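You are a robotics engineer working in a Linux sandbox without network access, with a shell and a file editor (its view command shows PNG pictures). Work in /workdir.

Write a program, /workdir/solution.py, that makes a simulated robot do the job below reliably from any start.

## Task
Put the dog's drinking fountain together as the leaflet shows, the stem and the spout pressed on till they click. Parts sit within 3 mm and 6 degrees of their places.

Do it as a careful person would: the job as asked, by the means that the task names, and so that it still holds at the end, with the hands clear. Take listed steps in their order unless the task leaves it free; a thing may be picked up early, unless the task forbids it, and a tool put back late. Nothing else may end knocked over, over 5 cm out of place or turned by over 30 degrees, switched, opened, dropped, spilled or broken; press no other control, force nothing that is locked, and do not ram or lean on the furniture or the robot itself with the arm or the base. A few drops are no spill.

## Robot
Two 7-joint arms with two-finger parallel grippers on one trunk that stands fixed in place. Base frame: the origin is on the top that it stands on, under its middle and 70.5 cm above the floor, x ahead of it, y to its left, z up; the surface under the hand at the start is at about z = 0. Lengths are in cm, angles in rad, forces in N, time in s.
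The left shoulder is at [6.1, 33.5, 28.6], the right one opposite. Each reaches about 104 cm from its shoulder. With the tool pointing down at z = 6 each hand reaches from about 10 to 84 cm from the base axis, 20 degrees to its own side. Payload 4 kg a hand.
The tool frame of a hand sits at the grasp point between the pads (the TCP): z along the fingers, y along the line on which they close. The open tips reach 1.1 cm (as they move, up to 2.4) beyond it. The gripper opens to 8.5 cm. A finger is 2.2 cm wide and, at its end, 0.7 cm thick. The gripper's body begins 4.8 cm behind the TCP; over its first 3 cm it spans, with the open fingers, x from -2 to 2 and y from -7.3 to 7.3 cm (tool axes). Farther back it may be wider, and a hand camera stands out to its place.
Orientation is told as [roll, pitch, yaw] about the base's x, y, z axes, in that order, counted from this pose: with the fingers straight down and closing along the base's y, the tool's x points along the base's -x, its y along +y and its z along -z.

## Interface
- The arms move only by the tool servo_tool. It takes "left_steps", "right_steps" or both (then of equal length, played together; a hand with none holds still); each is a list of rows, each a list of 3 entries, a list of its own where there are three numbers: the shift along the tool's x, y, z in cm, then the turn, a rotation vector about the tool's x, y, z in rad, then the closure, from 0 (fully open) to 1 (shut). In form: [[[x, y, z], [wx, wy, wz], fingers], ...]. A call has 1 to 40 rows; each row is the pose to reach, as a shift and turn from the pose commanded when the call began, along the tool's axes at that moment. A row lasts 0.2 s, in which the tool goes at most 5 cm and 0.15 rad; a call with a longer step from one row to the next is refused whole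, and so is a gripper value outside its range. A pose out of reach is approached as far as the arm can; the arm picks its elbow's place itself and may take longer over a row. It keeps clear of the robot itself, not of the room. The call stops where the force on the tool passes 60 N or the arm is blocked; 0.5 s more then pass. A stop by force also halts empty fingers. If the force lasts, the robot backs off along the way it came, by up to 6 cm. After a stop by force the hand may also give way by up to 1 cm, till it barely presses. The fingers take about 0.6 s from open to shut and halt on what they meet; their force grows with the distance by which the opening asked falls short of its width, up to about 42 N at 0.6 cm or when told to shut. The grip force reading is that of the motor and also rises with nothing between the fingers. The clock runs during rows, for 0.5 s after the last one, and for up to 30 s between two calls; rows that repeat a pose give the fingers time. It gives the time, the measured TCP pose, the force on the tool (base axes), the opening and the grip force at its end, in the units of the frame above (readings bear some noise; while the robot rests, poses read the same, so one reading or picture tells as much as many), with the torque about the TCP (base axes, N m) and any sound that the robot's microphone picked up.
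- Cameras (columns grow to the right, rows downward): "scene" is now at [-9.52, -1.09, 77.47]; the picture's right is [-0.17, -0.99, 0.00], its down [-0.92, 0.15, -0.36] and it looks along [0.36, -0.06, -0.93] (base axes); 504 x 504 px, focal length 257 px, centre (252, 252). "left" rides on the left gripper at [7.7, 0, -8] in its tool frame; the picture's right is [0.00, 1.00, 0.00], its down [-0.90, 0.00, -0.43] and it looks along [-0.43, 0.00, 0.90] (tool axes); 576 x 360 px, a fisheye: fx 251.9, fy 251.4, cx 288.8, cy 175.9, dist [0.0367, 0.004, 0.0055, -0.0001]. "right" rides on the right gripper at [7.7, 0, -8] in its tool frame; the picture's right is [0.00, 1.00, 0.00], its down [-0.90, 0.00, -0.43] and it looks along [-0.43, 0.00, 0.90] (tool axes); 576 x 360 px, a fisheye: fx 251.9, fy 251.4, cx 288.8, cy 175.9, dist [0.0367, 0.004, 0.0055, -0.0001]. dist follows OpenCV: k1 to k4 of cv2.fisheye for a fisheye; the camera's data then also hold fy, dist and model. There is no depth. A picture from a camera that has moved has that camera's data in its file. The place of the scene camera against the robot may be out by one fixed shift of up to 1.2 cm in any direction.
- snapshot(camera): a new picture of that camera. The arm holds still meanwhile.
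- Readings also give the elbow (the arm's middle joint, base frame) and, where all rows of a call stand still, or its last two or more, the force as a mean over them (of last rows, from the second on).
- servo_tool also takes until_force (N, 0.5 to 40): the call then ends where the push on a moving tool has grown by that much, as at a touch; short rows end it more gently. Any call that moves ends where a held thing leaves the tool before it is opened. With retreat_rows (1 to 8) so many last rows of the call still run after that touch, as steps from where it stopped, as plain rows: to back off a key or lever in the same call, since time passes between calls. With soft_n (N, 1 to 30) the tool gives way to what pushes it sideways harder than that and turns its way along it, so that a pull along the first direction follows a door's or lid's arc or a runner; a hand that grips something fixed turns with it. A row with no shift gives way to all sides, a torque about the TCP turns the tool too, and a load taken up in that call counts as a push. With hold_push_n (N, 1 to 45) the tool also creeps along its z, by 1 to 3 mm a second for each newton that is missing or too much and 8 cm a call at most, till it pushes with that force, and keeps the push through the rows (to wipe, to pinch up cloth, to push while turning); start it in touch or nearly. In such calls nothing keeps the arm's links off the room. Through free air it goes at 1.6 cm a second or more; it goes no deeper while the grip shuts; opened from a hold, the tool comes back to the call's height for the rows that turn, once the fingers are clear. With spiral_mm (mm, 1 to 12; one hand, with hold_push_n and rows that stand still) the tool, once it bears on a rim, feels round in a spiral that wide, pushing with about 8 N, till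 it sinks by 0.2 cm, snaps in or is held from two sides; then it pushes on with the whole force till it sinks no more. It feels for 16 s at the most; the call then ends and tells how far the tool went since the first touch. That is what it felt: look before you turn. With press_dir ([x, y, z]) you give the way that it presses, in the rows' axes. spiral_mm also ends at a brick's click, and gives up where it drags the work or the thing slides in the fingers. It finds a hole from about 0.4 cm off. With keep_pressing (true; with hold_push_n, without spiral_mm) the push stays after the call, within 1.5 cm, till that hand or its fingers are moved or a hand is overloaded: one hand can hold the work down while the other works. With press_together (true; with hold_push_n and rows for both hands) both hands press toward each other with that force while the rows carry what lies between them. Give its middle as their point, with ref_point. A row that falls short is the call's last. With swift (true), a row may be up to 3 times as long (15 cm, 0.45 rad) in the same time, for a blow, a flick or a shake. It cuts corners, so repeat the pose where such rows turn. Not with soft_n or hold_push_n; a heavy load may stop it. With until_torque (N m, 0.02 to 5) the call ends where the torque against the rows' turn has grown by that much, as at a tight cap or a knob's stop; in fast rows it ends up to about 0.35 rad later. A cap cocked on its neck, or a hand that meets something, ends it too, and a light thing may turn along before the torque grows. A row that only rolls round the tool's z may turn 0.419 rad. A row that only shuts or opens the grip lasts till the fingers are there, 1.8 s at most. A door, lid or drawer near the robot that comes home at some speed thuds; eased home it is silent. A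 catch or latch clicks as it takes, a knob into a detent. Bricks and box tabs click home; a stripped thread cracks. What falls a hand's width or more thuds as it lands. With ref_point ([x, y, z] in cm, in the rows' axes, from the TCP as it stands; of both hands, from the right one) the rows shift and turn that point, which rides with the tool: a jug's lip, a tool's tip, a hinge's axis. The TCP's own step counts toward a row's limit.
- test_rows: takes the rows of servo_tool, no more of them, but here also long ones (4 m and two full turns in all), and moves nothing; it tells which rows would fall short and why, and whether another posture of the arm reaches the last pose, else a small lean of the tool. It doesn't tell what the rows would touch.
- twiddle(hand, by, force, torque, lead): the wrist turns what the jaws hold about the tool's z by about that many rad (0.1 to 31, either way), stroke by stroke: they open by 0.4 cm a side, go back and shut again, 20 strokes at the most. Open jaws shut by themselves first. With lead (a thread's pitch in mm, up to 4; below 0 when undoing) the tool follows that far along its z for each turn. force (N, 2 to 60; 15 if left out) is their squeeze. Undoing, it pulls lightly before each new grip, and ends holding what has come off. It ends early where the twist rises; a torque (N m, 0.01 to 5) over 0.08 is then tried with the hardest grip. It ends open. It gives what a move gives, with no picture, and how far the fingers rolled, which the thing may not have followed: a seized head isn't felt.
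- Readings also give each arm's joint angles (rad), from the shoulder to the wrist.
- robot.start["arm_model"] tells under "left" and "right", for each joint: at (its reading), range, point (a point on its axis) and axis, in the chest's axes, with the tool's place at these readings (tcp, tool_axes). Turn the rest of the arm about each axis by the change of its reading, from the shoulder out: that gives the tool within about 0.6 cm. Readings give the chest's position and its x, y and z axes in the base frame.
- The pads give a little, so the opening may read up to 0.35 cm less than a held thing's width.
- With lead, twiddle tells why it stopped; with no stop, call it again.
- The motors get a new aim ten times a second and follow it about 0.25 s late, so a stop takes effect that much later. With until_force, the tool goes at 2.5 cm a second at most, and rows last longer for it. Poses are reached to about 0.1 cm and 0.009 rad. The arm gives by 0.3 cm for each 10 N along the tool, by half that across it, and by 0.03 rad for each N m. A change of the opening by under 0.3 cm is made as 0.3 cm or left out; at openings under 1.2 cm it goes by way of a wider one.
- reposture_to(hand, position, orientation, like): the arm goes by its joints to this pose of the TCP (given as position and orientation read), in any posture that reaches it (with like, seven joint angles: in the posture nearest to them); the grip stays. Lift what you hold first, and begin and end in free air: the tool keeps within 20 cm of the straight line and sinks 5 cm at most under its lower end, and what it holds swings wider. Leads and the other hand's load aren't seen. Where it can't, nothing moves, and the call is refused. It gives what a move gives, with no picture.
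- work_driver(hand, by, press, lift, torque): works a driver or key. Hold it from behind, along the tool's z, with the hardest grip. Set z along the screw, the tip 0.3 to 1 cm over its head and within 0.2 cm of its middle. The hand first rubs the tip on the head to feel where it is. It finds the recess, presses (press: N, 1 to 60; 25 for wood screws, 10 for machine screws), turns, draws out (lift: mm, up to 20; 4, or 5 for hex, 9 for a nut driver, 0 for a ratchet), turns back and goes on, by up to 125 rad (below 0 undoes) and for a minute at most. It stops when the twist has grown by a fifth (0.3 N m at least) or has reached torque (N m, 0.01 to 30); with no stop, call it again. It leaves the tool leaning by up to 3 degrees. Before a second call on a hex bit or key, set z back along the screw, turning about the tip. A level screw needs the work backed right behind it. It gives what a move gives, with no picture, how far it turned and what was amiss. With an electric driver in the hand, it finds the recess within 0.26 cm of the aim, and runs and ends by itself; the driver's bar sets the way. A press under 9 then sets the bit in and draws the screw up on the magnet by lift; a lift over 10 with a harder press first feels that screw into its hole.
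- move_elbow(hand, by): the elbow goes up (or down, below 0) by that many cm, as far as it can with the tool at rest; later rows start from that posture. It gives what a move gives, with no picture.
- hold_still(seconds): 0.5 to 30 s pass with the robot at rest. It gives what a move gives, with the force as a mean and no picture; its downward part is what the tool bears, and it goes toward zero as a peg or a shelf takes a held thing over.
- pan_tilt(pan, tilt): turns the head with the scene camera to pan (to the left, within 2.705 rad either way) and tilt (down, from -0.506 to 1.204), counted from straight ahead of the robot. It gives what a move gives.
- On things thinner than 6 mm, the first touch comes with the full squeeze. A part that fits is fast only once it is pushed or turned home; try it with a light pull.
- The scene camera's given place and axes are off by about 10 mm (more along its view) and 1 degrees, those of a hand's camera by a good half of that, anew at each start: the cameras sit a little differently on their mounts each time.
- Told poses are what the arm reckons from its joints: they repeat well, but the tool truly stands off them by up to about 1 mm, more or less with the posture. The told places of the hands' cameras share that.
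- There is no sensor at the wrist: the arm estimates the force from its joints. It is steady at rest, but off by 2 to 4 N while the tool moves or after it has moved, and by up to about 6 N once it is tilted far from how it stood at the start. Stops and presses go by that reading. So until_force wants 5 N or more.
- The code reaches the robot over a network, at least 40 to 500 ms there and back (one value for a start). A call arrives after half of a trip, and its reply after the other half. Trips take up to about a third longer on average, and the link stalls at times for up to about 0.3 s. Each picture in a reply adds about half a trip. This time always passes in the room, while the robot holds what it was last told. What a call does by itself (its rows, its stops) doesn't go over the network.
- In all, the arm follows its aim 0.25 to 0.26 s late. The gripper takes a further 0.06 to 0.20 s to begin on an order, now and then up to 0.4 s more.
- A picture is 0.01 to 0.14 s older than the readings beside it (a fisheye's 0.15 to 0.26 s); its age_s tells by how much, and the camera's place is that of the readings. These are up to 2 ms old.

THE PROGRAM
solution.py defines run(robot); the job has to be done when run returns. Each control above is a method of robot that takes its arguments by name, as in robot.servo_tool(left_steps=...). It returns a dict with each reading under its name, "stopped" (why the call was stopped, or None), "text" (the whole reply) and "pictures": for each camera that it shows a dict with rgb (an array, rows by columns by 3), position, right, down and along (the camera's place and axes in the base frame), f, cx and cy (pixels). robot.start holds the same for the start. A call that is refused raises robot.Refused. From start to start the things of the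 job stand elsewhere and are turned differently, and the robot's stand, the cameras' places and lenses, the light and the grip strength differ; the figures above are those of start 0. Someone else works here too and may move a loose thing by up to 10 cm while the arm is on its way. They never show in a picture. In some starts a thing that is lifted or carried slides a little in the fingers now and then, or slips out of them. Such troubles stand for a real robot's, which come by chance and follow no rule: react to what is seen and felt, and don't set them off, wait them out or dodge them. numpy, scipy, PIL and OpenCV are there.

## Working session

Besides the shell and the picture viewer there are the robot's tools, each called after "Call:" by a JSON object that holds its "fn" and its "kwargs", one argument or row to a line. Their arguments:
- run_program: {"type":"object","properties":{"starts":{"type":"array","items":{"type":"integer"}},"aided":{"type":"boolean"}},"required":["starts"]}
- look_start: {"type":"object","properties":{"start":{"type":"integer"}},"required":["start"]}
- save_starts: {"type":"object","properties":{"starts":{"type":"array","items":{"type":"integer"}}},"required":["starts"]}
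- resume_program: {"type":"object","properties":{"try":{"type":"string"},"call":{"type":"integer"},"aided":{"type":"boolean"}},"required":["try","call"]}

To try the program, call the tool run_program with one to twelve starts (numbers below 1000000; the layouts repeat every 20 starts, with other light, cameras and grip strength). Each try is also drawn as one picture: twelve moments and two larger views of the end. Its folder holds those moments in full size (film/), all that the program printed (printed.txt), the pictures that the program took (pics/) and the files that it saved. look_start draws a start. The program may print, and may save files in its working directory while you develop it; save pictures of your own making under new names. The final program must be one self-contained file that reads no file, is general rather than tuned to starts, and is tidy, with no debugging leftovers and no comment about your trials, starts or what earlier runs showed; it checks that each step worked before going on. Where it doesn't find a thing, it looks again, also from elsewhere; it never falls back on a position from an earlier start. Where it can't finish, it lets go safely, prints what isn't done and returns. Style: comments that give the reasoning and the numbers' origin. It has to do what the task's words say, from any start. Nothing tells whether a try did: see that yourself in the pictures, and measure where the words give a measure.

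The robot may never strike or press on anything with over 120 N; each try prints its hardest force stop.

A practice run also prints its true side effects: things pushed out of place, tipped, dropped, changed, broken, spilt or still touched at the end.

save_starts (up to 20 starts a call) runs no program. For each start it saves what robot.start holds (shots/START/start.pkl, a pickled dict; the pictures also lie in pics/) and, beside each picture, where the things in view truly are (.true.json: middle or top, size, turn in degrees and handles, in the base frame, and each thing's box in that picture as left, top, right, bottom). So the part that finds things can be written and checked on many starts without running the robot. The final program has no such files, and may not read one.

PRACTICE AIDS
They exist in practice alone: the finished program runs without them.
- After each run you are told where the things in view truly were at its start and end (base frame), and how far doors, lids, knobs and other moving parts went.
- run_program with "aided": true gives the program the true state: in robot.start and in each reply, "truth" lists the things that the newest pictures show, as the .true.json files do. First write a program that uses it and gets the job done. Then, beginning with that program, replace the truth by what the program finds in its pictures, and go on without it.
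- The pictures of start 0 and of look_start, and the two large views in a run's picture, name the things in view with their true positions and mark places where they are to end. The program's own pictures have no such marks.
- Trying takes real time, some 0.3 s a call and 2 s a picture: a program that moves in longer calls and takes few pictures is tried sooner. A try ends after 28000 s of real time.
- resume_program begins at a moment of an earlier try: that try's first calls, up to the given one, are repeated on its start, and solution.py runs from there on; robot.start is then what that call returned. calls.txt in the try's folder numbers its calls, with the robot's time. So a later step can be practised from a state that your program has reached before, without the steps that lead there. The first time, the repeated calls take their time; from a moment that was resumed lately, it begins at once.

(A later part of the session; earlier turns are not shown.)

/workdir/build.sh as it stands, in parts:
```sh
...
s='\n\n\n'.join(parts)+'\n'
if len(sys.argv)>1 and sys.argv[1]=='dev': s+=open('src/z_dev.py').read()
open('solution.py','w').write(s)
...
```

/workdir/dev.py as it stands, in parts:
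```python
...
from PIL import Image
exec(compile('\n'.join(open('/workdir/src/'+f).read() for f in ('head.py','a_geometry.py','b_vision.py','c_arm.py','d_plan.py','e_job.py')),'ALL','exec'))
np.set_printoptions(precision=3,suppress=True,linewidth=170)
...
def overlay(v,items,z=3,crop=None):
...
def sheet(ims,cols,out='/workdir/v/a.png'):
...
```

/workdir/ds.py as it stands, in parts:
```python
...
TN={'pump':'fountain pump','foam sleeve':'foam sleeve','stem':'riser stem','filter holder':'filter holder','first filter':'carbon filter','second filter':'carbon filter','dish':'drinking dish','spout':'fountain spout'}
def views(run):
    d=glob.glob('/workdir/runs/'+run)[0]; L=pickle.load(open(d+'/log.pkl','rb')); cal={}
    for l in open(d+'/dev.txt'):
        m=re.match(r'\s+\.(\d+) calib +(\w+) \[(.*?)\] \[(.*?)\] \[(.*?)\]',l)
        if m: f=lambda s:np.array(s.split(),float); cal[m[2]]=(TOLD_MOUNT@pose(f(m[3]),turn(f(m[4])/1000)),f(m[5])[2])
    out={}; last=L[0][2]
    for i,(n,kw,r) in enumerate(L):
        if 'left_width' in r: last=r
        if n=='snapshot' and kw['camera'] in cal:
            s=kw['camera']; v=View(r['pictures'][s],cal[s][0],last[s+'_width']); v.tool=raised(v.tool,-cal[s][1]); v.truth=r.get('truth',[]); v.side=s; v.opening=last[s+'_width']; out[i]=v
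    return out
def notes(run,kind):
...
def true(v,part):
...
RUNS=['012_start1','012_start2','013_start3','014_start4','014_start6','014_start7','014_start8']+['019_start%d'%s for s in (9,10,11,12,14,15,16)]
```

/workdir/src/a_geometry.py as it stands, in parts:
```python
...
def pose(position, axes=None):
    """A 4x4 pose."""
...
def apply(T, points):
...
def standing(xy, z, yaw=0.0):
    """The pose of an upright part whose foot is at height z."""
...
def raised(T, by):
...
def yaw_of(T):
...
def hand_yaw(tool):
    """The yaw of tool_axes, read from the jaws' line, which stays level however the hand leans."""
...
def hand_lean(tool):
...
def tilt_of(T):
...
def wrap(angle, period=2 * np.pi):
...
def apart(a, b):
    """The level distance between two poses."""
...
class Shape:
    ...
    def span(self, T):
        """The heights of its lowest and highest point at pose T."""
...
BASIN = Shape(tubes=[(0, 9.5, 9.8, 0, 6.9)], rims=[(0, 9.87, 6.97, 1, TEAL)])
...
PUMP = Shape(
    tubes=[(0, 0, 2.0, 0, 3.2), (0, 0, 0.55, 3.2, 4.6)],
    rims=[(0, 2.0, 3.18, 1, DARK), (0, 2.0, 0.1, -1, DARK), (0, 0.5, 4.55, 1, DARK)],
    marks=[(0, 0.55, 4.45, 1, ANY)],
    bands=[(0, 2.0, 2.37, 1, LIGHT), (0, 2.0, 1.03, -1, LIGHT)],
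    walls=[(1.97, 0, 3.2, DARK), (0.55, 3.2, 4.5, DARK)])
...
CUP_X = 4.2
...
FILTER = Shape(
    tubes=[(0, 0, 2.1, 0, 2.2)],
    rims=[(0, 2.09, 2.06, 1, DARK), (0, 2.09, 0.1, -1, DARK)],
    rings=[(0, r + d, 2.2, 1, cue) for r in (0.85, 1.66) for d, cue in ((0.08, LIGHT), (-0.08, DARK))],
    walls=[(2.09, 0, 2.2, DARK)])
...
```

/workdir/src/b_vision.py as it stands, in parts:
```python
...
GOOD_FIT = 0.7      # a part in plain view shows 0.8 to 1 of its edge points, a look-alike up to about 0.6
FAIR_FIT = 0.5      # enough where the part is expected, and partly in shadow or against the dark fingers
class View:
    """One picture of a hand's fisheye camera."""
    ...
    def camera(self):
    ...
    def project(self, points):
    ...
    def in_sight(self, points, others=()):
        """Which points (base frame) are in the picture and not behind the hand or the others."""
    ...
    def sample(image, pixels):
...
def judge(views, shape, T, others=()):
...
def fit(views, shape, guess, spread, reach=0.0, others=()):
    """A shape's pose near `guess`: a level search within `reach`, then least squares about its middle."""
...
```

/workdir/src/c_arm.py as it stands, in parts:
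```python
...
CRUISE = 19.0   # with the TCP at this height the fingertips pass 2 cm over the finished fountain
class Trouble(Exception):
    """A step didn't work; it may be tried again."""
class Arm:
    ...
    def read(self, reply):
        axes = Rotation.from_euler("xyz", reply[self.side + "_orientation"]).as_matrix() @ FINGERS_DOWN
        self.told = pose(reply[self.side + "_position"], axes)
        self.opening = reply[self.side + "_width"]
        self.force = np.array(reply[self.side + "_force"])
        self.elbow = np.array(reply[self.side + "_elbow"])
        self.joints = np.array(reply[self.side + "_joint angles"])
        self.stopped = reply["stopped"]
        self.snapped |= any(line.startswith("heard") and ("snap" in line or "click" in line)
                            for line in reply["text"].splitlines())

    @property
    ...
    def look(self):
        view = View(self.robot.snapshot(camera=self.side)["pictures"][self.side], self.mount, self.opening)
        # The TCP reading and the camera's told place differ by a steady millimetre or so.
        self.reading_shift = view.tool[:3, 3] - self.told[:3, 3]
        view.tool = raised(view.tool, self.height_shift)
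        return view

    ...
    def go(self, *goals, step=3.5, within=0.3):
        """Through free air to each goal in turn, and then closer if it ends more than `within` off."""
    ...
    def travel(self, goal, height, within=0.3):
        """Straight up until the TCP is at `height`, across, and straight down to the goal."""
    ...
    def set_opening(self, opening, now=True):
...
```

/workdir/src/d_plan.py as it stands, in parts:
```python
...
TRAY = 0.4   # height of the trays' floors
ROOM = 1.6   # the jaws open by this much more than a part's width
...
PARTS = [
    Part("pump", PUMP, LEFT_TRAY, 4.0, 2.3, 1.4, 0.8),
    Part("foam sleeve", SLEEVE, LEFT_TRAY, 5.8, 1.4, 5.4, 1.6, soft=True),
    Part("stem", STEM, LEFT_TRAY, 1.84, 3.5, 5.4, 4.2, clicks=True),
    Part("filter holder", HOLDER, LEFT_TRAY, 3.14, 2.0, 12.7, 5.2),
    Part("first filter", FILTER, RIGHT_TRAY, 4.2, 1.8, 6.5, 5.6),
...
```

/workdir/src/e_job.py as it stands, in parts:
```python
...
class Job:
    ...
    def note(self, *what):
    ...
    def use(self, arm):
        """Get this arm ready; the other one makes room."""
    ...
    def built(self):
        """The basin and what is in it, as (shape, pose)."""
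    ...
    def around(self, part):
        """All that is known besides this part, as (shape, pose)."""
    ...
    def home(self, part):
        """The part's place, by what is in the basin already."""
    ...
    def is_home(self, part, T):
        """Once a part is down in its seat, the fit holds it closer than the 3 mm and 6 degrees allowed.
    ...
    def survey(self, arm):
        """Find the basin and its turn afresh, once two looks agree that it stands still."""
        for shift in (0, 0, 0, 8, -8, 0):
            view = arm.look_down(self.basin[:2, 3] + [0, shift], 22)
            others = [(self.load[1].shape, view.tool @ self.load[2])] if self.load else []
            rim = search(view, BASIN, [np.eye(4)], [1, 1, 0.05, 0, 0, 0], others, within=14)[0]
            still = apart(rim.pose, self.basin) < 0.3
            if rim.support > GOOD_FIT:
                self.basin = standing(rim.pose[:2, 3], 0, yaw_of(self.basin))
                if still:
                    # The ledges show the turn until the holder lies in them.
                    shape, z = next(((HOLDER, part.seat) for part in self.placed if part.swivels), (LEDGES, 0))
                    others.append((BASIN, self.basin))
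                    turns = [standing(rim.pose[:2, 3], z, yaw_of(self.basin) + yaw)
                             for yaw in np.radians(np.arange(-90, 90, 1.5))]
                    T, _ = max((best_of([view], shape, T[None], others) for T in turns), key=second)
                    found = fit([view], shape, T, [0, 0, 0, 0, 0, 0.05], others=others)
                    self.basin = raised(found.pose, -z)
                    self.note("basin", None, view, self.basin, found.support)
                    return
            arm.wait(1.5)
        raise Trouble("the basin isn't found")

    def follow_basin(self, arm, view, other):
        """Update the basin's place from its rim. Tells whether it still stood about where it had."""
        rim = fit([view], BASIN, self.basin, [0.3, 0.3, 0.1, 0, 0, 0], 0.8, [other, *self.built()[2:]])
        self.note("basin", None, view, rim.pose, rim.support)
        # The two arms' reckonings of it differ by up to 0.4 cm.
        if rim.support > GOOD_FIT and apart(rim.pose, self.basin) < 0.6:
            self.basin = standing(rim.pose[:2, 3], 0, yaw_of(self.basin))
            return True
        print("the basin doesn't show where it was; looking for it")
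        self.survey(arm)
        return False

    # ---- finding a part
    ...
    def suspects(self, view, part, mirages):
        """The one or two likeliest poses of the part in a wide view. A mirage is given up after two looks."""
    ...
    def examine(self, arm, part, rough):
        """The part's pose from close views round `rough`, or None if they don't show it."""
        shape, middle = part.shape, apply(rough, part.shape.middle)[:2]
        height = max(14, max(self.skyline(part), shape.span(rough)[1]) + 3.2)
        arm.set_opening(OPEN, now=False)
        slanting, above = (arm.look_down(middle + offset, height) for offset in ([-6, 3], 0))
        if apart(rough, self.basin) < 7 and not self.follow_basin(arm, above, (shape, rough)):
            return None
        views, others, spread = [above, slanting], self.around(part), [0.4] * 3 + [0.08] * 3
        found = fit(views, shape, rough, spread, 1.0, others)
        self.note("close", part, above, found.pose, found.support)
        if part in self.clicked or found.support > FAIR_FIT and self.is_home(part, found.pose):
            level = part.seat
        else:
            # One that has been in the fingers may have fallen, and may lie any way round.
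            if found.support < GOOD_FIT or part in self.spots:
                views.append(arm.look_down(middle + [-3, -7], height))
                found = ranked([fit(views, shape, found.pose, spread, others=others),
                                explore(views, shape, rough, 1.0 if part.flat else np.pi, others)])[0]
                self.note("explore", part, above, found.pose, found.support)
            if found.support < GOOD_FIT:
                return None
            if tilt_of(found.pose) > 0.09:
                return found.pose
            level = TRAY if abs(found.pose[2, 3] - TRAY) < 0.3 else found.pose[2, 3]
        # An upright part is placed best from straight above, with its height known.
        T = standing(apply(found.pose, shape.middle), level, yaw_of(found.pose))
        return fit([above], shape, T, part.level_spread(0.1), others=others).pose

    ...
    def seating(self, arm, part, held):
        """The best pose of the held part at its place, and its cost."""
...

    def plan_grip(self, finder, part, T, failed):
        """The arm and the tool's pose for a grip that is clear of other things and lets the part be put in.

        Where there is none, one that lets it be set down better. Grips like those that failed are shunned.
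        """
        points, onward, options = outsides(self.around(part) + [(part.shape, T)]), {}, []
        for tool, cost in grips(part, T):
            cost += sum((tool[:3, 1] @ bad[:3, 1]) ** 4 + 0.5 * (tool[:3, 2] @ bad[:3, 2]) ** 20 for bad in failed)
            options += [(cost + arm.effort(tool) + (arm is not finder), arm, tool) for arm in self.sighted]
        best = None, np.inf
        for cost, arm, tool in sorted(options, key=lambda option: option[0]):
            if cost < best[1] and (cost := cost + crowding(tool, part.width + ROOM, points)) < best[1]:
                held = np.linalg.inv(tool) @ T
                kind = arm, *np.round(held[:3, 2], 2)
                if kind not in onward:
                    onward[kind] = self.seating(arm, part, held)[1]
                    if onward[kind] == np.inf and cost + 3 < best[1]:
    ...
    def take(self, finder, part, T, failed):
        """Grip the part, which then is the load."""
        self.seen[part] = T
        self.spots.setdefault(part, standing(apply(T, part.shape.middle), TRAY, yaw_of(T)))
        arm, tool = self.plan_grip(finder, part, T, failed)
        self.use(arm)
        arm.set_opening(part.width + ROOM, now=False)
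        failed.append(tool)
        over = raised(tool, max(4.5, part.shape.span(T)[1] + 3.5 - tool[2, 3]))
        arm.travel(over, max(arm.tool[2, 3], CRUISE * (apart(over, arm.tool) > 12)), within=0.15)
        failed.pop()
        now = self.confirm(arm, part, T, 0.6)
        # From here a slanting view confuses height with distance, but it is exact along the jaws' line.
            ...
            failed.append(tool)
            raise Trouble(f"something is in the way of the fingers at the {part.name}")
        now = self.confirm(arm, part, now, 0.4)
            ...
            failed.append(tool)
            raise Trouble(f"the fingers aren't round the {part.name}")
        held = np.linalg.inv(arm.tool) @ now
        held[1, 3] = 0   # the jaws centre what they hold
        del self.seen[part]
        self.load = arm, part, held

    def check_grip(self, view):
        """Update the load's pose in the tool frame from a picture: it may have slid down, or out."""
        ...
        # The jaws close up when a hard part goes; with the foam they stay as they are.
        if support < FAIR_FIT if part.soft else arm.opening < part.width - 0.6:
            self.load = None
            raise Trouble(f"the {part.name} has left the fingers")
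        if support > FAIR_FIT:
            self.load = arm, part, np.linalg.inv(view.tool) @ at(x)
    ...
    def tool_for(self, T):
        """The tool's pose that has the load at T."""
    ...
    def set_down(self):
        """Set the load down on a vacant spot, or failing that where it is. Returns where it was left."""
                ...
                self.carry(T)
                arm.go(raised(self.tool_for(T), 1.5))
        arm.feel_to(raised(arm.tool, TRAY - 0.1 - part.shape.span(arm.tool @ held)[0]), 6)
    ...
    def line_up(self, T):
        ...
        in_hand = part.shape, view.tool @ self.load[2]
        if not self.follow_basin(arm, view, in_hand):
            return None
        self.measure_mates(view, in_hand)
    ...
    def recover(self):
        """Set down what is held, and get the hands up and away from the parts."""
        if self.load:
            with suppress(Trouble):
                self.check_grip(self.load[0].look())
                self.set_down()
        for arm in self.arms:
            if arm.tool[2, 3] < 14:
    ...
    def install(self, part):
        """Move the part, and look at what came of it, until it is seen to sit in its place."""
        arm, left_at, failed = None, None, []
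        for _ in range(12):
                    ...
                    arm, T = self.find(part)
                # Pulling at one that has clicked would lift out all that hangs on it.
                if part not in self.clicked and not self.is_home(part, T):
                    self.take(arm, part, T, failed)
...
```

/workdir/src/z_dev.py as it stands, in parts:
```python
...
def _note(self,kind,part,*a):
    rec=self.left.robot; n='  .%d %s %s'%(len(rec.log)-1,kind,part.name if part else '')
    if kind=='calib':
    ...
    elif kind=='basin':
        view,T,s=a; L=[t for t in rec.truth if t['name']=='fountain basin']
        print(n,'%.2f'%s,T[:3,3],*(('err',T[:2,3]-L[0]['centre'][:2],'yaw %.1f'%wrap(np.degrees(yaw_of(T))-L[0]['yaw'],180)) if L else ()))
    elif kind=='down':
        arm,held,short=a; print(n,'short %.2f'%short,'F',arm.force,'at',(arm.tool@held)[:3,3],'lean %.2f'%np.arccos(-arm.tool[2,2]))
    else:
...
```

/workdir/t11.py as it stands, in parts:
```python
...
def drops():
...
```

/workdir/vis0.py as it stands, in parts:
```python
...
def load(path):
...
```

```bash
cd /workdir && cat > ed.py <<'E'
def sub(f,a,b):
    s=open('/workdir/src/'+f).read(); assert s.count(a)==1,(f,a,s.count(a)); open('/workdir/src/'+f,'w').write(s.replace(a,b))
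g,v,c,p,j,z='a_geometry.py','b_vision.py','c_arm.py','d_plan.py','e_job.py','z_dev.py'
E
python3 - <<'E'
from ed import *
sub(j,'''        """Update the basin's place from its rim. Tells whether it still stood about where it had."""
        rim = fit([view], BASIN, self.basin, [0.3, 0.3, 0.1, 0, 0, 0], 0.8, [other, *self.built()[2:]])
        self.note("basin", None, view, rim.pose, rim.support)
        # The two arms' reckonings of it differ by up to 0.4 cm.
        if rim.support > GOOD_FIT and apart(rim.pose, self.basin) < 0.6:
            self.basin = standing(rim.pose[:2, 3], 0, yaw_of(self.basin))
            return True
        print("the basin doesn't show where it was; looking for it")
        self.survey(arm)
        return False
''','''        """Update the basin's place from its rim. Tells whether someone has moved it."""
        before = self.basin
        rim = fit([view], BASIN, before, [0.3, 0.3, 0.1, 0, 0, 0], 0.8, [other, *self.built()[2:]])
        self.note("basin", None, view, rim.pose, rim.support)
        # The two arms' reckonings of it differ by up to 0.4 cm.
        if rim.support > GOOD_FIT and apart(rim.pose, before) < 0.6:
            self.basin = standing(rim.pose[:2, 3], 0, yaw_of(before))
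        else:
            print("the basin doesn't show where it was; looking for it")
            self.survey(arm)
        return apart(self.basin, before) >= 0.6
''')
sub(j,"if rim.support > GOOD_FIT:\n                self.basin","if rim.support > FAIR_FIT:\n                self.basin")
sub(j,'''        if apart(rough, self.basin) < 7 and not self.follow_basin(arm, above, (shape, rough)):
            return None
''','''        in_basin = np.linalg.inv(self.basin) @ rough
        if apart(rough, self.basin) < 7 and self.follow_basin(arm, above, (shape, rough)):
            return self.examine(arm, part, self.basin @ in_basin)
''')
sub(j,'''        if part in self.clicked or found.support > FAIR_FIT and self.is_home(part, found.pose):
            level = part.seat
''','''        if found.support > FAIR_FIT and self.is_home(part, found.pose):
            level = part.seat
        elif part in self.clicked:
            # Pulling at it again would lift out all that hangs on it.
            print(f"the {part.name} has clicked, though the pictures don't show it well")
            return self.home(part)
''')
sub(j,'''        if not self.follow_basin(arm, view, in_hand):
''','''        if self.follow_basin(arm, view, in_hand):
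''')
sub(j,'''        self.seen[part] = T
        self.spots.setdefault(part, standing(apply(T, part.shape.middle), TRAY, yaw_of(T)))
        arm, tool = self.plan_grip(finder, part, T, failed)
        self.use(arm)
        arm.set_opening(part.width + ROOM, now=False)
        failed.append(tool)
        over = raised(tool, max(4.5, part.shape.span(T)[1] + 3.5 - tool[2, 3]))
        arm.travel(over, max(arm.tool[2, 3], CRUISE * (apart(over, arm.tool) > 12)), within=0.15)
        failed.pop()
''','''        self.seen[part] = T
        arm, tool = self.plan_grip(finder, part, T, tried)
        tried.append(tool)
        self.use(arm).set_opening(part.width + ROOM, now=False)
        arm.travel(raised(tool, max(4.5, part.shape.span(T)[1] + 3.5 - tool[2, 3])), arm.tool[2, 3], within=0.15)
''')
sub(j,'''            failed.append(tool)
            raise Trouble(f"something''','''            raise Trouble(f"something''')
sub(j,'''            failed.append(tool)
            raise Trouble(f"the fingers aren't''','''            raise Trouble(f"the fingers aren't''')
sub(j,'''        del self.seen[part]
        self.load = arm, part, held
''','''        self.spots.setdefault(part, standing(apply(self.seen.pop(part), part.shape.middle), TRAY, yaw_of(T)))
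        self.load = arm, part, held
''')
sub(j,'''        if support < FAIR_FIT if part.soft else arm.opening < part.width - 0.6:
            self.load = None
            raise Trouble(f"the {part.name} has left the fingers")
''','''        if arm.opening < 0.5 or part.soft and support < FAIR_FIT:
            self.load = None
            raise Trouble(f"the {part.name} has left the fingers")
        if arm.opening < part.width - 0.6:
            raise Trouble(f"the {part.name} has slid off the pads")
''')
sub(j,'''        if self.load:
            with suppress(Trouble):
                self.check_grip(self.load[0].look())
                self.set_down()
''','''        if self.load:
            self.set_down()
''')
sub(j,"arm.go(raised(self.tool_for(T), 1.5))","arm.go(raised(self.tool_for(T), 3))")
sub(j,'''                # Pulling at one that has clicked would lift out all that hangs on it.
                if part not in self.clicked and not self.is_home(part, T):''','''                if part not in self.clicked and not self.is_home(part, T):''')
s=open('src/'+j).read().replace('T, failed)','T, tried)').replace('for bad in failed','for bad in tried').replace('left_at, failed =','left_at, tried =').replace('Grips like those that failed are shunned','Grips like those tried before are shunned')
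open('src/'+j,'w').write(s)
sub(c,'''        self.snapped |= any(line.startswith("heard") and ("snap" in line or "click" in line)
                            for line in reply["text"].splitlines())
''','''        self.listen(reply)

    def listen(self, reply):
        self.snapped |= any(line.startswith("heard") and ("snap" in line or "click" in line)
                            for line in reply["text"].splitlines())
''')
sub(c,'''        view = View(self.robot.snapshot(camera=self.side)["pictures"][self.side], self.mount, self.opening)
''','''        reply = self.robot.snapshot(camera=self.side)
        self.listen(reply)
        view = View(reply["pictures"][self.side], self.mount, self.opening)
''')
sub(z,'rec=self.left.robot','rec=self.robot')
sub(z,'''    else:
        view,T,s=a''','''    elif kind=='plan':
        (arm,tool),cost=a; print(n,arm.side,'yaw %.2f lean %.2f cost %.2f'%(hand_yaw(tool),hand_lean(tool),cost),tool[:3,3])
    elif kind=='pressed': print(n,a[1])
    elif kind=='setdown':
        arm,T,held=a; print(n,arm.side,None if T is None else ('yaw %.2f lean %.2f tilt %.2f'%(hand_yaw(T@np.linalg.inv(held)),hand_lean(T@np.linalg.inv(held)),tilt_of(T)),T[:3,3]))
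    else:
        view,T,s=a''')
sub(z,"'lean %.2f'%np.arccos(-arm.tool[2,2])","'yaw %.2f lean %.2f'%(hand_yaw(arm.tool),hand_lean(arm.tool))")
E
cat > t14.py <<'E'
"""offline planning on true layouts"""
from ds import *
def layout(s):
    st=pickle.load(open(f'shots/{s}/start.pkl','rb')); T=[]
    for f in sorted(glob.glob(f'shots/{s}/pics/*scene*.true.json')):
        d=json.load(open(f)); T+=d if isinstance(d,list) else d['things']
    class R: start=st
    job=Job(R); job.sighted=job.arms[:]
    b=[t for t in T if t['name']=='fountain basin'][0]; job.basin=standing(b['centre'][:2],0,wrap(np.radians(b['yaw'])+np.pi/2,np.pi)-np.pi/2)
    for p in PARTS:
        L=[t for t in T if t['name']==TN[p.name]]
        if not L: print('missing',p.name); continue
        t=L[-1 if 'second' in p.name else 0]; job.seen[p]=standing(t['centre'][:2],TRAY,np.radians(t.get('yaw',0)) if p.swivels else 0)
    return job
if __name__=='__main__':
  only=os.environ.get('ONLY') if 'os' in globals() else None
  import os
  for s in map(int,sys.argv[1:]):
    job=layout(s); out=[]; t0=time.process_time()
    if os.environ.get('ONLY'): job.sighted=[a for a in job.arms if a.side==os.environ['ONLY']]
    for p in PARTS:
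        T=job.seen[p]; finder=max(job.sighted,key=lambda a:a.out*(T[1,3]-job.basin[1,3]))
        try:
            arm,tool=job.plan_grip(finder,p,T,[]); held=np.linalg.inv(tool)@T; G,c=job.seating(arm,p,held)
            out.append('%s%+.1f/%.2f>%s'%(arm.side[0],hand_yaw(tool),hand_lean(tool),'none' if G is None else '%+.1f(%.1f)'%(hand_yaw(G@np.linalg.inv(held)),c)))
        except Trouble: out.append('FAIL')
        job.spots[p]=job.seen.pop(p); job.placed[p]=np.linalg.inv(job.basin)@job.home(p)
    print(s,' '.join(out),'cpu %.0f'%(time.process_time()-t0),flush=True)
E
python3 t14.py $(seq 0 9) > /tmp/a & python3 t14.py $(seq 10 19) > /tmp/b; wait; cat /tmp/a /tmp/b
```

```text
0 l-0.5/0.15>+0.2(0.2) l-0.0/0.30>-0.2(0.3) l+0.3/-0.00>+0.0(0.0) l+1.7/-0.00>+1.8(0.2) r-0.0/0.15>-1.0(0.7) r-0.3/-0.00>-1.2(0.6) r-0.8/-0.00>-0.0(0.1) l-0.0/-0.00>+0.0(0.0) cpu 6
1 l+0.5/0.15>-0.0(0.1) l+0.3/0.22>-0.0(0.2) l+0.3/-0.00>+0.0(0.0) l+1.6/-0.00>+1.6(0.2) r-0.0/0.30>-1.2(0.9) r-0.3/-0.00>-1.5(0.7) r-0.8/-0.00>-0.0(0.1) l-0.0/-0.00>+0.0(0.0) cpu 4
2 l+0.3/0.30>-0.0(0.3) l-0.0/0.37>+0.2(0.4) l-0.3/0.07>+0.0(0.1) l+1.6/-0.00>+1.4(0.2) r+0.5/0.22>-1.2(0.8) r-0.0/-0.00>-1.5(0.7) r-0.5/0.15>+0.0(0.2) l-0.0/-0.00>-0.0(0.0) cpu 5
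3 l+0.3/0.37>-0.0(0.4) l-0.0/0.37>-0.0(0.4) l-0.8/0.15>+0.0(0.1) l+1.6/0.22>+1.6(0.4) r-0.0/0.30>-1.2(0.9) r-0.0/-0.00>-1.5(0.7) r-0.5/0.22>+0.0(0.3) l-0.0/-0.00>-0.0(0.0) cpu 5
4 l+0.3/0.45>-0.0(0.5) l-0.0/0.45>+0.0(0.5) l-0.3/0.15>+0.0(0.1) l+1.6/-0.30>+1.5(0.5) r-0.0/0.30>-1.2(0.9) r-0.0/-0.00>-1.5(0.7) r-0.5/0.22>-0.0(0.3) l-0.0/-0.00>+0.0(0.0) cpu 5
5 l+0.5/0.15>-0.0(0.1) l+0.3/0.22>-0.0(0.2) l-0.3/-0.00>+0.0(0.0) l+1.6/-0.00>+1.6(0.2) r-0.3/0.30>-1.2(0.9) r-0.3/-0.00>-1.5(0.7) r-0.8/-0.00>-0.0(0.1) l-0.0/-0.00>+0.0(0.0) cpu 5
6 l+0.8/-0.08>-0.0(0.1) l-0.3/0.22>-0.0(0.2) l+0.3/-0.00>-0.0(0.0) l+1.6/-0.00>+1.4(0.2) r-0.3/0.22>-1.2(0.8) r-0.3/-0.00>-1.5(0.7) r-1.6/-0.15>+0.0(0.2) l-0.0/-0.00>+0.0(0.0) cpu 5
7 l+0.5/0.15>+0.0(0.1) l-0.0/0.22>-0.0(0.2) l-0.3/-0.00>+0.0(0.0) l+1.5/-0.00>+1.6(0.2) r-0.0/0.22>-1.2(0.8) r-0.3/-0.00>-1.2(0.6) r-1.0/-0.00>+0.0(0.1) l-0.0/-0.00>-0.0(0.0) cpu 4
8 l+0.5/0.22>+0.0(0.2) l-0.0/0.22>+0.0(0.2) l-0.3/-0.00>+0.0(0.0) l+1.6/-0.00>+1.5(0.2) r-0.0/0.30>-1.2(0.9) r-0.3/-0.00>-1.5(0.7) r-1.6/-0.00>+0.0(0.1) l-0.0/-0.00>+0.0(0.0) cpu 4
9 l+0.3/0.37>-0.0(0.4) l-0.0/0.37>-0.0(0.4) l-0.0/0.22>-0.0(0.2) l+1.5/0.30>+1.6(0.5) r-0.0/0.37>-1.2(1.0) r-0.0/0.07>-1.5(0.8) r-0.5/0.15>-0.0(0.2) l-0.0/-0.00>-0.0(0.0) cpu 6
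10 l+0.8/-0.00>+0.0(0.0) l-0.0/0.15>+0.0(0.1) l+0.3/-0.00>+0.0(0.0) l+1.6/-0.00>+1.9(0.3) r-0.5/0.22>-0.8(0.8) r-0.5/-0.00>-1.0(0.6) r-1.6/-0.23>+0.0(0.3) l-0.0/-0.00>+0.0(0.0) cpu 5
11 l-0.8/0.22>+0.2(0.2) l-0.0/0.37>-0.2(0.4) l-0.3/-0.00>-0.0(0.0) l+1.6/-0.00>+1.9(0.3) r-0.0/0.30>-1.0(0.9) r-0.3/-0.00>-1.0(0.6) r-1.0/0.07>+0.0(0.2) l-0.0/-0.00>+0.0(0.0) cpu 7
12 l+0.3/0.22>+0.3(0.2) l-0.0/0.22>+0.0(0.2) l+0.3/-0.00>-0.0(0.0) l+1.4/-0.00>+1.8(0.2) r-0.0/0.15>-1.0(0.7) r-0.3/-0.00>-1.2(0.6) r-0.8/-0.00>+0.0(0.1) l-0.0/-0.00>+0.0(0.0) cpu 6
13 l+0.3/0.22>-0.0(0.2) l+0.3/0.22>-0.0(0.2) l+0.3/0.07>-0.0(0.1) l+1.4/-0.00>+1.4(0.2) r-0.3/0.37>-1.2(1.0) r-0.3/0.07>-1.5(0.8) r-0.8/-0.00>+0.0(0.1) l-0.0/-0.00>+0.0(0.0) cpu 6
14 l+0.3/0.37>-0.0(0.4) l-0.0/0.37>-0.0(0.4) l-0.5/0.07>+0.0(0.1) l+1.5/-0.15>+1.6(0.4) r-0.0/0.37>-1.0(1.0) r-0.0/0.07>-1.5(0.8) r-1.0/0.07>+0.0(0.2) l-0.0/-0.00>-0.0(0.0) cpu 6
15 l-0.8/0.15>-0.0(0.1) l-0.0/0.30>-0.0(0.3) l-0.3/-0.00>+0.0(0.0) l+1.5/-0.00>+1.6(0.2) r-0.3/0.22>-1.2(0.8) r-0.3/-0.00>-1.2(0.6) r-1.0/-0.00>+0.0(0.1) l-0.0/-0.00>-0.0(0.0) cpu 5
16 l-0.5/0.07>+0.0(0.1) l-0.0/0.22>-0.0(0.2) l-0.3/-0.00>-0.0(0.0) l+1.6/-0.00>+1.7(0.2) r-0.0/0.22>-1.0(0.8) r-0.3/-0.00>-1.2(0.6) r-0.8/-0.00>-0.0(0.1) l-0.0/-0.00>-0.0(0.0) cpu 5
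17 l+0.3/0.37>+0.0(0.4) l+0.3/0.37>+0.3(0.4) l-0.3/0.15>-0.0(0.1) l+1.6/-0.15>+1.4(0.3) r-0.0/0.37>-1.2(1.0) r-0.0/0.07>+1.0(0.8) r-0.8/0.15>+0.0(0.2) l-0.0/-0.00>+0.0(0.0) cpu 5
18 l+1.6/-0.15>-0.0(0.2) l-0.0/0.30>+0.0(0.3) l+0.3/-0.00>+0.0(0.0) l+1.7/-0.00>+1.5(0.2) r-0.0/0.22>-1.2(0.8) r-0.3/-0.00>-1.5(0.7) r-0.8/-0.00>+0.0(0.1) l-0.0/-0.00>+0.0(0.0) cpu 4
19 l+0.5/0.15>-0.2(0.2) l+0.3/0.22>-0.0(0.2) l+0.3/-0.00>+0.0(0.0) l+1.5/-0.00>+1.4(0.2) r-0.3/0.30>-1.5(0.9) r-0.3/-0.00>-1.5(0.7) r-0.8/-0.00>+0.0(0.1) l-0.0/-0.00>-0.0(0.0) cpu 4
```

```bash
cd /workdir && cat > t15.py <<'E'
"""suspects on the drop dataset"""
from t11 import *
from t14 import layout
from multiprocessing import Pool
D=[d for d in drops() if len(d[5])==4]
def one(k):
    run,c,part,p,tilt,vs=D[k]; t0=time.process_time(); v=vs[0]
    job=layout(int(run.split('start')[1])); 
    b=[t for t in v.truth if t['name']=='fountain basin']
    if b: job.basin=standing(b[0]['centre'][:2],0,np.radians(b[0]['yaw']))
    job.seen.pop(part,None)
    S=job.suspects(v,part,[])
    return '%s %d %s tilt %d at %s cam %s:'%(run[-2:],c,part.name,tilt,p.round(0),v.camera[:3,3].round(0))+' '.join('[d %.1f t %.0f s %.2f]'%(np.linalg.norm(apply(T,part.shape.middle)-p),np.degrees(tilt_of(T)),judge([v],part.shape,T,job.around(part)).support) for T in S)+' cpu %.0f'%(time.process_time()-t0)
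cv2.setNumThreads(1)
with Pool(2) as P:
    for l in P.imap(one,range(len(D))): print(l,flush=True)
E
OMP_NUM_THREADS=1 python3 t15.py
```

```text
17 36 pump tilt 0 at [20. 26.  3.] cam [21. 26. 33.]:[d 0.1 t 0 s 0.95] cpu 1
17 61 foam sleeve tilt 12 at [22. 14.  2.] cam [23. 15. 33.]:[d 0.6 t 0 s 0.86] cpu 1
17 83 stem tilt 92 at [24. 22.  1.] cam [21. 16. 33.]:[d 0.4 t 86 s 0.70] [d 16.6 t 34 s 0.67] cpu 12
17 105 filter holder tilt 0 at [30. 32.  2.] cam [31. 32. 33.]:[d 0.1 t 0 s 0.95] cpu 9
17 128 first filter tilt 166 at [22.  0.  2.] cam [ 23. -10.  34.]:[d 30.1 t 0 s 1.00] cpu 0
17 149 second filter tilt 0 at [ 27. -27.   2.] cam [ 28. -30.  34.]:[d 0.8 t 12 s 0.75] [d 15.9 t 89 s 0.77] cpu 6
17 171 dish tilt 0 at [ 24. -39.   2.] cam [ 24. -39.  34.]:[d 0.2 t 0 s 0.92] cpu 1
17 193 spout tilt 155 at [31. 22.  2.] cam [31. 18. 33.]:[d 0.4 t 0 s 0.80] cpu 1
18 37 pump tilt 90 at [28.  4.  2.] cam [26.  9. 34.]:[d 14.1 t 0 s 0.80] cpu 0
18 58 foam sleeve tilt 0 at [23. 31.  2.] cam [23. 31. 34.]:[d 0.0 t 0 s 1.00] cpu 1
18 79 stem tilt 0 at [26. 14.  5.] cam [26. 14. 34.]:[d 0.1 t 0 s 0.99] cpu 1
18 100 filter holder tilt 0 at [33. 29.  2.] cam [33. 29. 34.]:[d 0.0 t 0 s 0.95] cpu 11
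18 123 first filter tilt 12 at [ 29. -12.   2.] cam [ 29. -12.  34.]:[d 19.2 t 0 s 1.00] cpu 0
18 145 second filter tilt 11 at [ 29. -12.   2.] cam [ 29. -12.  34.]:[d 2.4 t 7 s 0.65] [d 3.9 t 169 s 0.88] cpu 10
18 167 dish tilt 0 at [ 30. -38.   2.] cam [ 30. -38.  34.]:[d 0.2 t 0 s 0.95] cpu 1
18 189 spout tilt 0 at [36. 15.  2.] cam [36. 15. 34.]:[d 0.1 t 0 s 1.00] cpu 1
19 36 pump tilt 0 at [26. 23.  3.] cam [26. 23. 35.]:[d 0.1 t 0 s 0.94] cpu 0
19 58 foam sleeve tilt 0 at [26. 32.  2.] cam [27. 33. 35.]:[d 0.1 t 0 s 0.97] cpu 0
19 80 stem tilt 83 at [34.  6.  2.] cam [26.  8. 35.]:[d 0.6 t 84 s 0.69] [d 1.8 t 88 s 0.69] cpu 12
19 102 filter holder tilt 26 at [31.  5.  6.] cam [32.  6. 35.]: cpu 17
19 124 first filter tilt 161 at [ 22. -28.   2.] cam [ 23. -33.  33.]:[d 10.6 t 0 s 1.00] cpu 0
19 146 second filter tilt 13 at [ 30. -15.   2.] cam [ 30. -13.  33.]:[d 4.5 t 0 s 0.92] cpu 1
19 167 dish tilt 0 at [ 28. -47.   2.] cam [ 29. -47.  33.]:[d 0.1 t 0 s 0.95] cpu 1
19 198 spout tilt 180 at [ 34. -12.   2.] cam [ 29. -10.  35.]:[d 0.5 t 179 s 0.94] [d 1.8 t 178 s 0.67] cpu 17
41 37 pump tilt 0 at [28.  6.  2.] cam [27.  6. 34.]:[d 0.4 t 0 s 0.92] cpu 0
41 58 foam sleeve tilt 0 at [25. 32.  2.] cam [24. 33. 34.]:[d 0.1 t 0 s 1.00] cpu 1
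41 79 stem tilt 0 at [26. 15.  5.] cam [26. 15. 34.]:[d 0.2 t 0 s 0.98] cpu 1
41 101 filter holder tilt 6 at [32.  8.  2.] cam [30.  5. 34.]:[d 0.2 t 6 s 0.97] cpu 22
41 124 first filter tilt 12 at [28. -8.  2.] cam [28. -8. 33.]:[d 24.3 t 0 s 1.00] cpu 0
41 162 dish tilt 0 at [ 30. -47.   2.] cam [ 29. -47.  33.]:[d 0.2 t 0 s 0.89] cpu 1
41 184 spout tilt 0 at [36. 15.  2.] cam [36. 16. 34.]:[d 0.1 t 0 s 1.00] cpu 11
```

```bash
cd /workdir && cat > t16.py <<'E'
"""support of each part at its home when absent / present (two inspect views)"""
from ds import *
from t14 import layout
from multiprocessing import Pool
def one(run):
    V=views(run); job=layout(int(run.split('start')[1])); job.seen={}
    ch=notes(run,'check'); ks=sorted(V); out=[]
    cal=[int(m[1]) for l in open('runs/'+run+'/dev.txt') if (m:=re.match(r'\s+\.(\d+) calib',l))][-1]
    prev=[V[cal],V[ks[ks.index(cal)+1]]]
    for c,part in ch:
        vs=[V[c],V[ks[ks.index(c)-1]]]
        r=[]
        for w in (prev,vs):
            b=[t for t in w[0].truth if t['name']=='fountain basin'][0]; job.basin=standing(b['centre'][:2],0,wrap(np.radians(b['yaw'])+np.pi/2,np.pi)-np.pi/2)
            H=job.home(part)
            if part.shape is FILTER and FILTER not in dict(job.built()): H=standing(apply(job.basin,-CUP_X*X),part.seat)
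            elif part.shape is FILTER: H=standing(apply(job.basin,CUP_X*X),part.seat)
            f=fit(w,part.shape,H,[.4]*3+[.08]*3,1.0,job.around(part))
            ok=apart(f.pose,H)<.45 and -.5<f.pose[2,3]-part.seat<.3 and tilt_of(f.pose)<.09
            r.append('%.2f%s'%(f.support,'H' if ok else '-'))
        out.append('/'.join(r)); job.placed[part]=np.linalg.inv(job.basin)@H; prev=vs
    return run+' '+' '.join(out)
cv2.setNumThreads(1)
with Pool(2) as P:
    for l in P.imap(one,RUNS): print(l,flush=True)
E
OMP_NUM_THREADS=1 python3 t16.py
```

```text
012_start1 0.45-/0.70H 0.20-/0.92H 0.31-/0.96H 0.27-/0.81H 0.23H/0.88H 0.27-/0.86H 0.38-/0.92H 0.17-/1.00H
012_start2 0.48-/0.71H 0.17-/0.96H 0.23-/0.95H 0.24-/0.82H 0.23-/0.90H 0.17-/0.89H 0.48-/0.87H 0.11H/1.00H
013_start3 0.55-/0.87H 0.14-/0.96H 0.20-/0.96H 0.22-/0.80H 0.24H/0.86H 0.27-/0.91H 0.38-/0.88H 0.13-/1.00H
014_start4 0.58H/0.70H 0.11-/0.90H 0.38-/0.97H 0.21-/0.81H 0.23-/0.86H 0.25-/0.91H 0.40-/0.88H 0.15-/1.00H
014_start6 0.51-/0.71H 0.13-/0.97H 0.36-/0.96H 0.28-/0.84H 0.22-/0.87H 0.21-/0.92H 0.36-/0.90H 0.14H/0.97H
014_start7 0.57-/0.66H 0.17-/0.94H 0.35-/0.95H 0.22-/0.81H 0.24H/0.88H 0.23-/0.90H 0.33-/0.86H 0.16-/1.00H
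014_start8 0.50H/0.77H 0.09-/1.00H 0.25-/0.94H 0.23-/0.85H 0.30-/0.90H 0.28-/0.89H 0.51-/0.93H 0.12H/1.00H
019_start9 0.57-/0.86H 0.11-/0.97H 0.38-/0.98H 0.23-/0.85H 0.24H/0.87H 0.17-/0.90H 0.35-/0.89H 0.14H/0.97H
019_start10 0.69H/0.65H 0.09-/0.91H 0.30-/0.96H 0.24-/0.84H 0.22H/0.87H 0.22-/0.89H 0.36-/0.87H 0.13H/1.00H
019_start11 0.65-/0.85H 0.14-/1.00H 0.44-/0.96H 0.28-/0.84H 0.24H/0.87H 0.22-/0.91H 0.37-/0.83H 0.16-/1.00H
019_start12 0.51H/0.80H 0.21H/0.99H 0.29-/0.97H 0.24-/0.83H
019_start14 0.56-/0.72H 0.08-/0.97H 0.18-/0.98H 0.23-/0.80H 0.12-/0.85H 0.24-/0.92H 0.43-/0.91H 0.12-/0.99H
019_start15 0.64-/0.77H 0.12-/0.95H 0.23-/0.98H 0.23-/0.82H 0.24H/0.91H 0.30-/0.89H 0.45-/0.88H 0.13H/1.00H
019_start16 0.58-/0.84H 0.08-/0.89H 0.28-/0.98H 0.28-/0.82H 0.26-/0.88H 0.26-/0.89H 0.36-/0.89H 0.15-/1.00H
```

```bash
cd /workdir && cat > t17.py <<'E'
from ds import *
from t14 import layout
ims=[]
for run in ('019_start10','014_start7'):
    V=views(run); job=layout(int(run.split('start')[1])); job.seen={}
    c,part=notes(run,'check')[0]; ks=sorted(V)
    cal=[int(m[1]) for l in open('runs/'+run+'/dev.txt') if (m:=re.match(r'\s+\.(\d+) calib',l))][-1]
    for w in ([V[cal],V[ks[ks.index(cal)+1]]],[V[c],V[ks[ks.index(c)-1]]]):
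        f=fit(w,part.shape,job.home(part),[.4]*3+[.08]*3,1.0,job.around(part))
        ims+=[overlay(v,[(PUMP,f.pose,job.around(part))],z=5,crop=300) for v in w]
sheet(ims,4)
E
python3 t17.py
```

```text
(no output)
```

View /workdir/v/a.png

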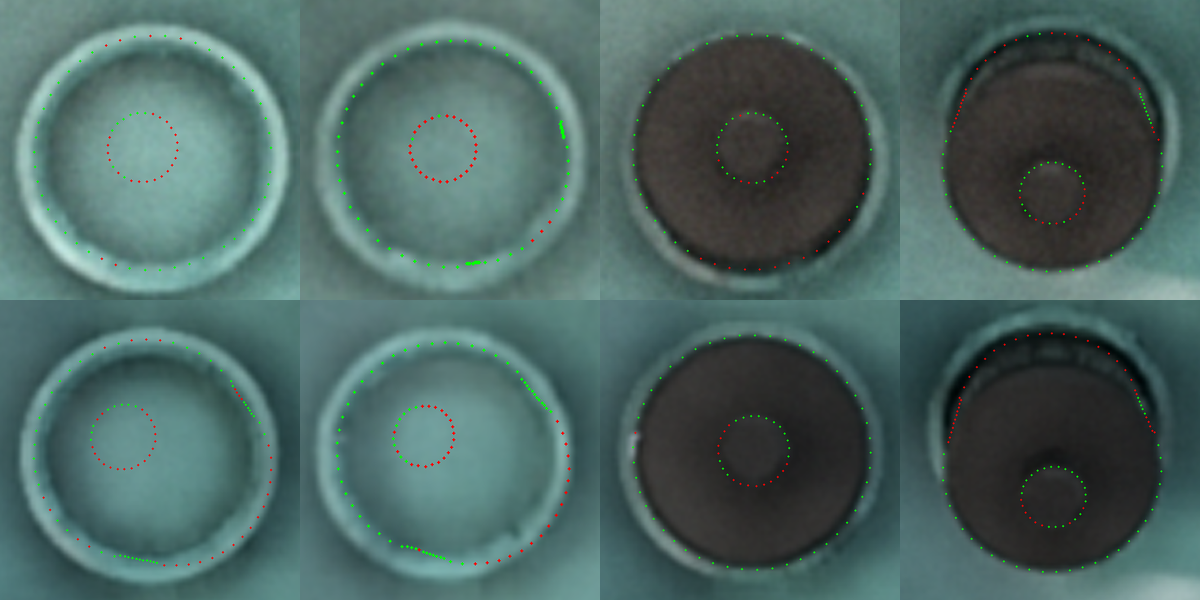

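```bash
cd /workdir && cat > t18.py <<'E'
from ds import *
def col(v,shape,T,others=()):
    P=apply(T,shape.middle+0.6*(shape.hull-shape.middle)); P=P[v.in_sight(P,others)]
    if len(P)<10: return None
    c=np.median(v.sample(v.soft,v.project(P)[None])[0],0); ref=np.median(v.soft[60:300:4,120:456:4].reshape(-1,3),0)
    return c.mean()/ref.mean(),(c[1]-c[0])/(c.mean()+10),c.mean()
for run in RUNS+['020_start41','020_start17','014_start5']:
    try: V=views(run)
    except Exception as e: continue
    S={'pump':[],'filter':[],'seat':[]}
    for k,v in V.items():
        b=[t for t in v.truth if t['name']=='fountain basin']; B=standing(b[0]['centre'][:2],0) if b else None
        o=[(BASIN,B)] if b else []
        pumps=true(v,PARTS[0]); sl=true(v,PARTS[1])
        for T in pumps:
            if apart(T,v.camera)<15 and not(sl and apart(sl[0],T)<8) and T[2,3]<1: S['pump'].append(col(v,PUMP,T,o))
        for T in true(v,PARTS[4]):
            if apart(T,v.camera)<15 and T[2,3]<1: S['filter'].append(col(v,FILTER,T,o))
        if b and apart(B,v.camera)<15 and k<24 and not any(apart(T,B)<5 for T in pumps): S['seat'].append(col(v,PUMP,raised(B,.8),o))
    print(run,*['%s rel %.2f-%.2f teal %.2f-%.2f abs %.0f-%.0f |'%(n,*np.column_stack([a.min(0),a.max(0)]).ravel()) for n,L in S.items() if len(a:=np.array([x for x in L if x]))])
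E
python3 t18.py
```

```text
012_start1 pump rel 0.37-0.52 teal -0.00-0.03 abs 46-71 | filter rel 0.48-0.83 teal -0.00-0.02 abs 54-108 | seat rel 0.89-1.14 teal 0.26-0.37 abs 121-151 |
012_start2 pump rel 0.34-0.52 teal 0.03-0.04 abs 46-71 | filter rel 0.48-0.93 teal 0.00-0.02 abs 62-129 | seat rel 0.92-1.14 teal 0.27-0.35 abs 131-155 |
013_start3 pump rel 0.36-0.48 teal 0.01-0.03 abs 41-62 | filter rel 0.51-0.98 teal 0.00-0.03 abs 66-125 | seat rel 0.85-1.11 teal 0.27-0.35 abs 115-152 |
014_start4 pump rel 0.37-0.47 teal -0.10--0.06 abs 39-49 | filter rel 0.50-0.97 teal -0.02--0.01 abs 61-115 | seat rel 0.92-1.18 teal 0.20-0.30 abs 110-141 |
014_start6 pump rel 0.37-0.58 teal 0.01-0.04 abs 41-61 | filter rel 0.55-0.98 teal 0.02-0.03 abs 62-132 | seat rel 0.81-1.04 teal 0.29-0.37 abs 106-134 |
014_start7 pump rel 0.32-0.48 teal -0.02-0.00 abs 30-45 | filter rel 0.27-0.94 teal -0.00-0.06 abs 30-112 | seat rel 0.96-1.20 teal 0.28-0.36 abs 116-138 |
014_start8 pump rel 0.30-0.51 teal -0.05--0.04 abs 24-44 | filter rel 0.48-0.90 teal -0.06--0.03 abs 48-110 | seat rel 0.84-1.05 teal 0.17-0.31 abs 88-122 |
019_start9 pump rel 0.35-0.51 teal 0.01-0.04 abs 37-58 | filter rel 0.48-0.91 teal 0.03-0.04 abs 65-122 | seat rel 0.93-1.14 teal 0.28-0.38 abs 130-157 |
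019_start10 pump rel 0.35-0.48 teal -0.08--0.05 abs 39-66 | filter rel 0.54-0.89 teal 0.04-0.04 abs 56-105 | seat rel 0.88-1.11 teal 0.23-0.38 abs 110-144 |
019_start11 pump rel 0.36-0.53 teal 0.15-0.17 abs 42-70 | filter rel 0.50-0.95 teal 0.01-0.04 abs 60-123 | seat rel 0.90-1.21 teal 0.28-0.43 abs 122-161 |
019_start12 pump rel 0.39-0.47 teal -0.01-0.01 abs 39-55 | filter rel 0.75-0.92 teal -0.03--0.02 abs 81-100 | seat rel 0.84-1.03 teal 0.22-0.35 abs 90-126 |
019_start14 pump rel 0.34-0.59 teal -0.05--0.03 abs 33-62 | filter rel 0.66-0.90 teal -0.06--0.03 abs 65-108 | seat rel 0.72-1.05 teal 0.25-0.34 abs 97-132 |
019_start15 pump rel 0.31-0.48 teal 0.05-0.06 abs 41-63 | filter rel 0.48-0.91 teal -0.04--0.02 abs 67-125 | seat rel 0.89-1.13 teal 0.26-0.36 abs 117-154 |
019_start16 pump rel 0.37-0.49 teal 0.04-0.07 abs 43-56 | filter rel 0.48-0.95 teal 0.05-0.07 abs 54-112 | seat rel 0.90-1.11 teal 0.28-0.41 abs 111-131 |
020_start41 pump rel 0.33-0.45 teal -0.03-0.04 abs 48-66 | filter rel 0.61-0.99 teal -0.01--0.00 abs 71-130 | seat rel 0.91-1.14 teal 0.26-0.36 abs 121-156 |
020_start17 pump rel 0.37-0.60 teal -0.06--0.03 abs 46-88 | filter rel 0.55-0.93 teal -0.01-0.00 abs 64-131 | seat rel 0.97-1.16 teal 0.22-0.33 abs 123-143 |
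014_start5 seat rel 0.83-1.19 teal 0.18-0.32 abs 119-154 |
```

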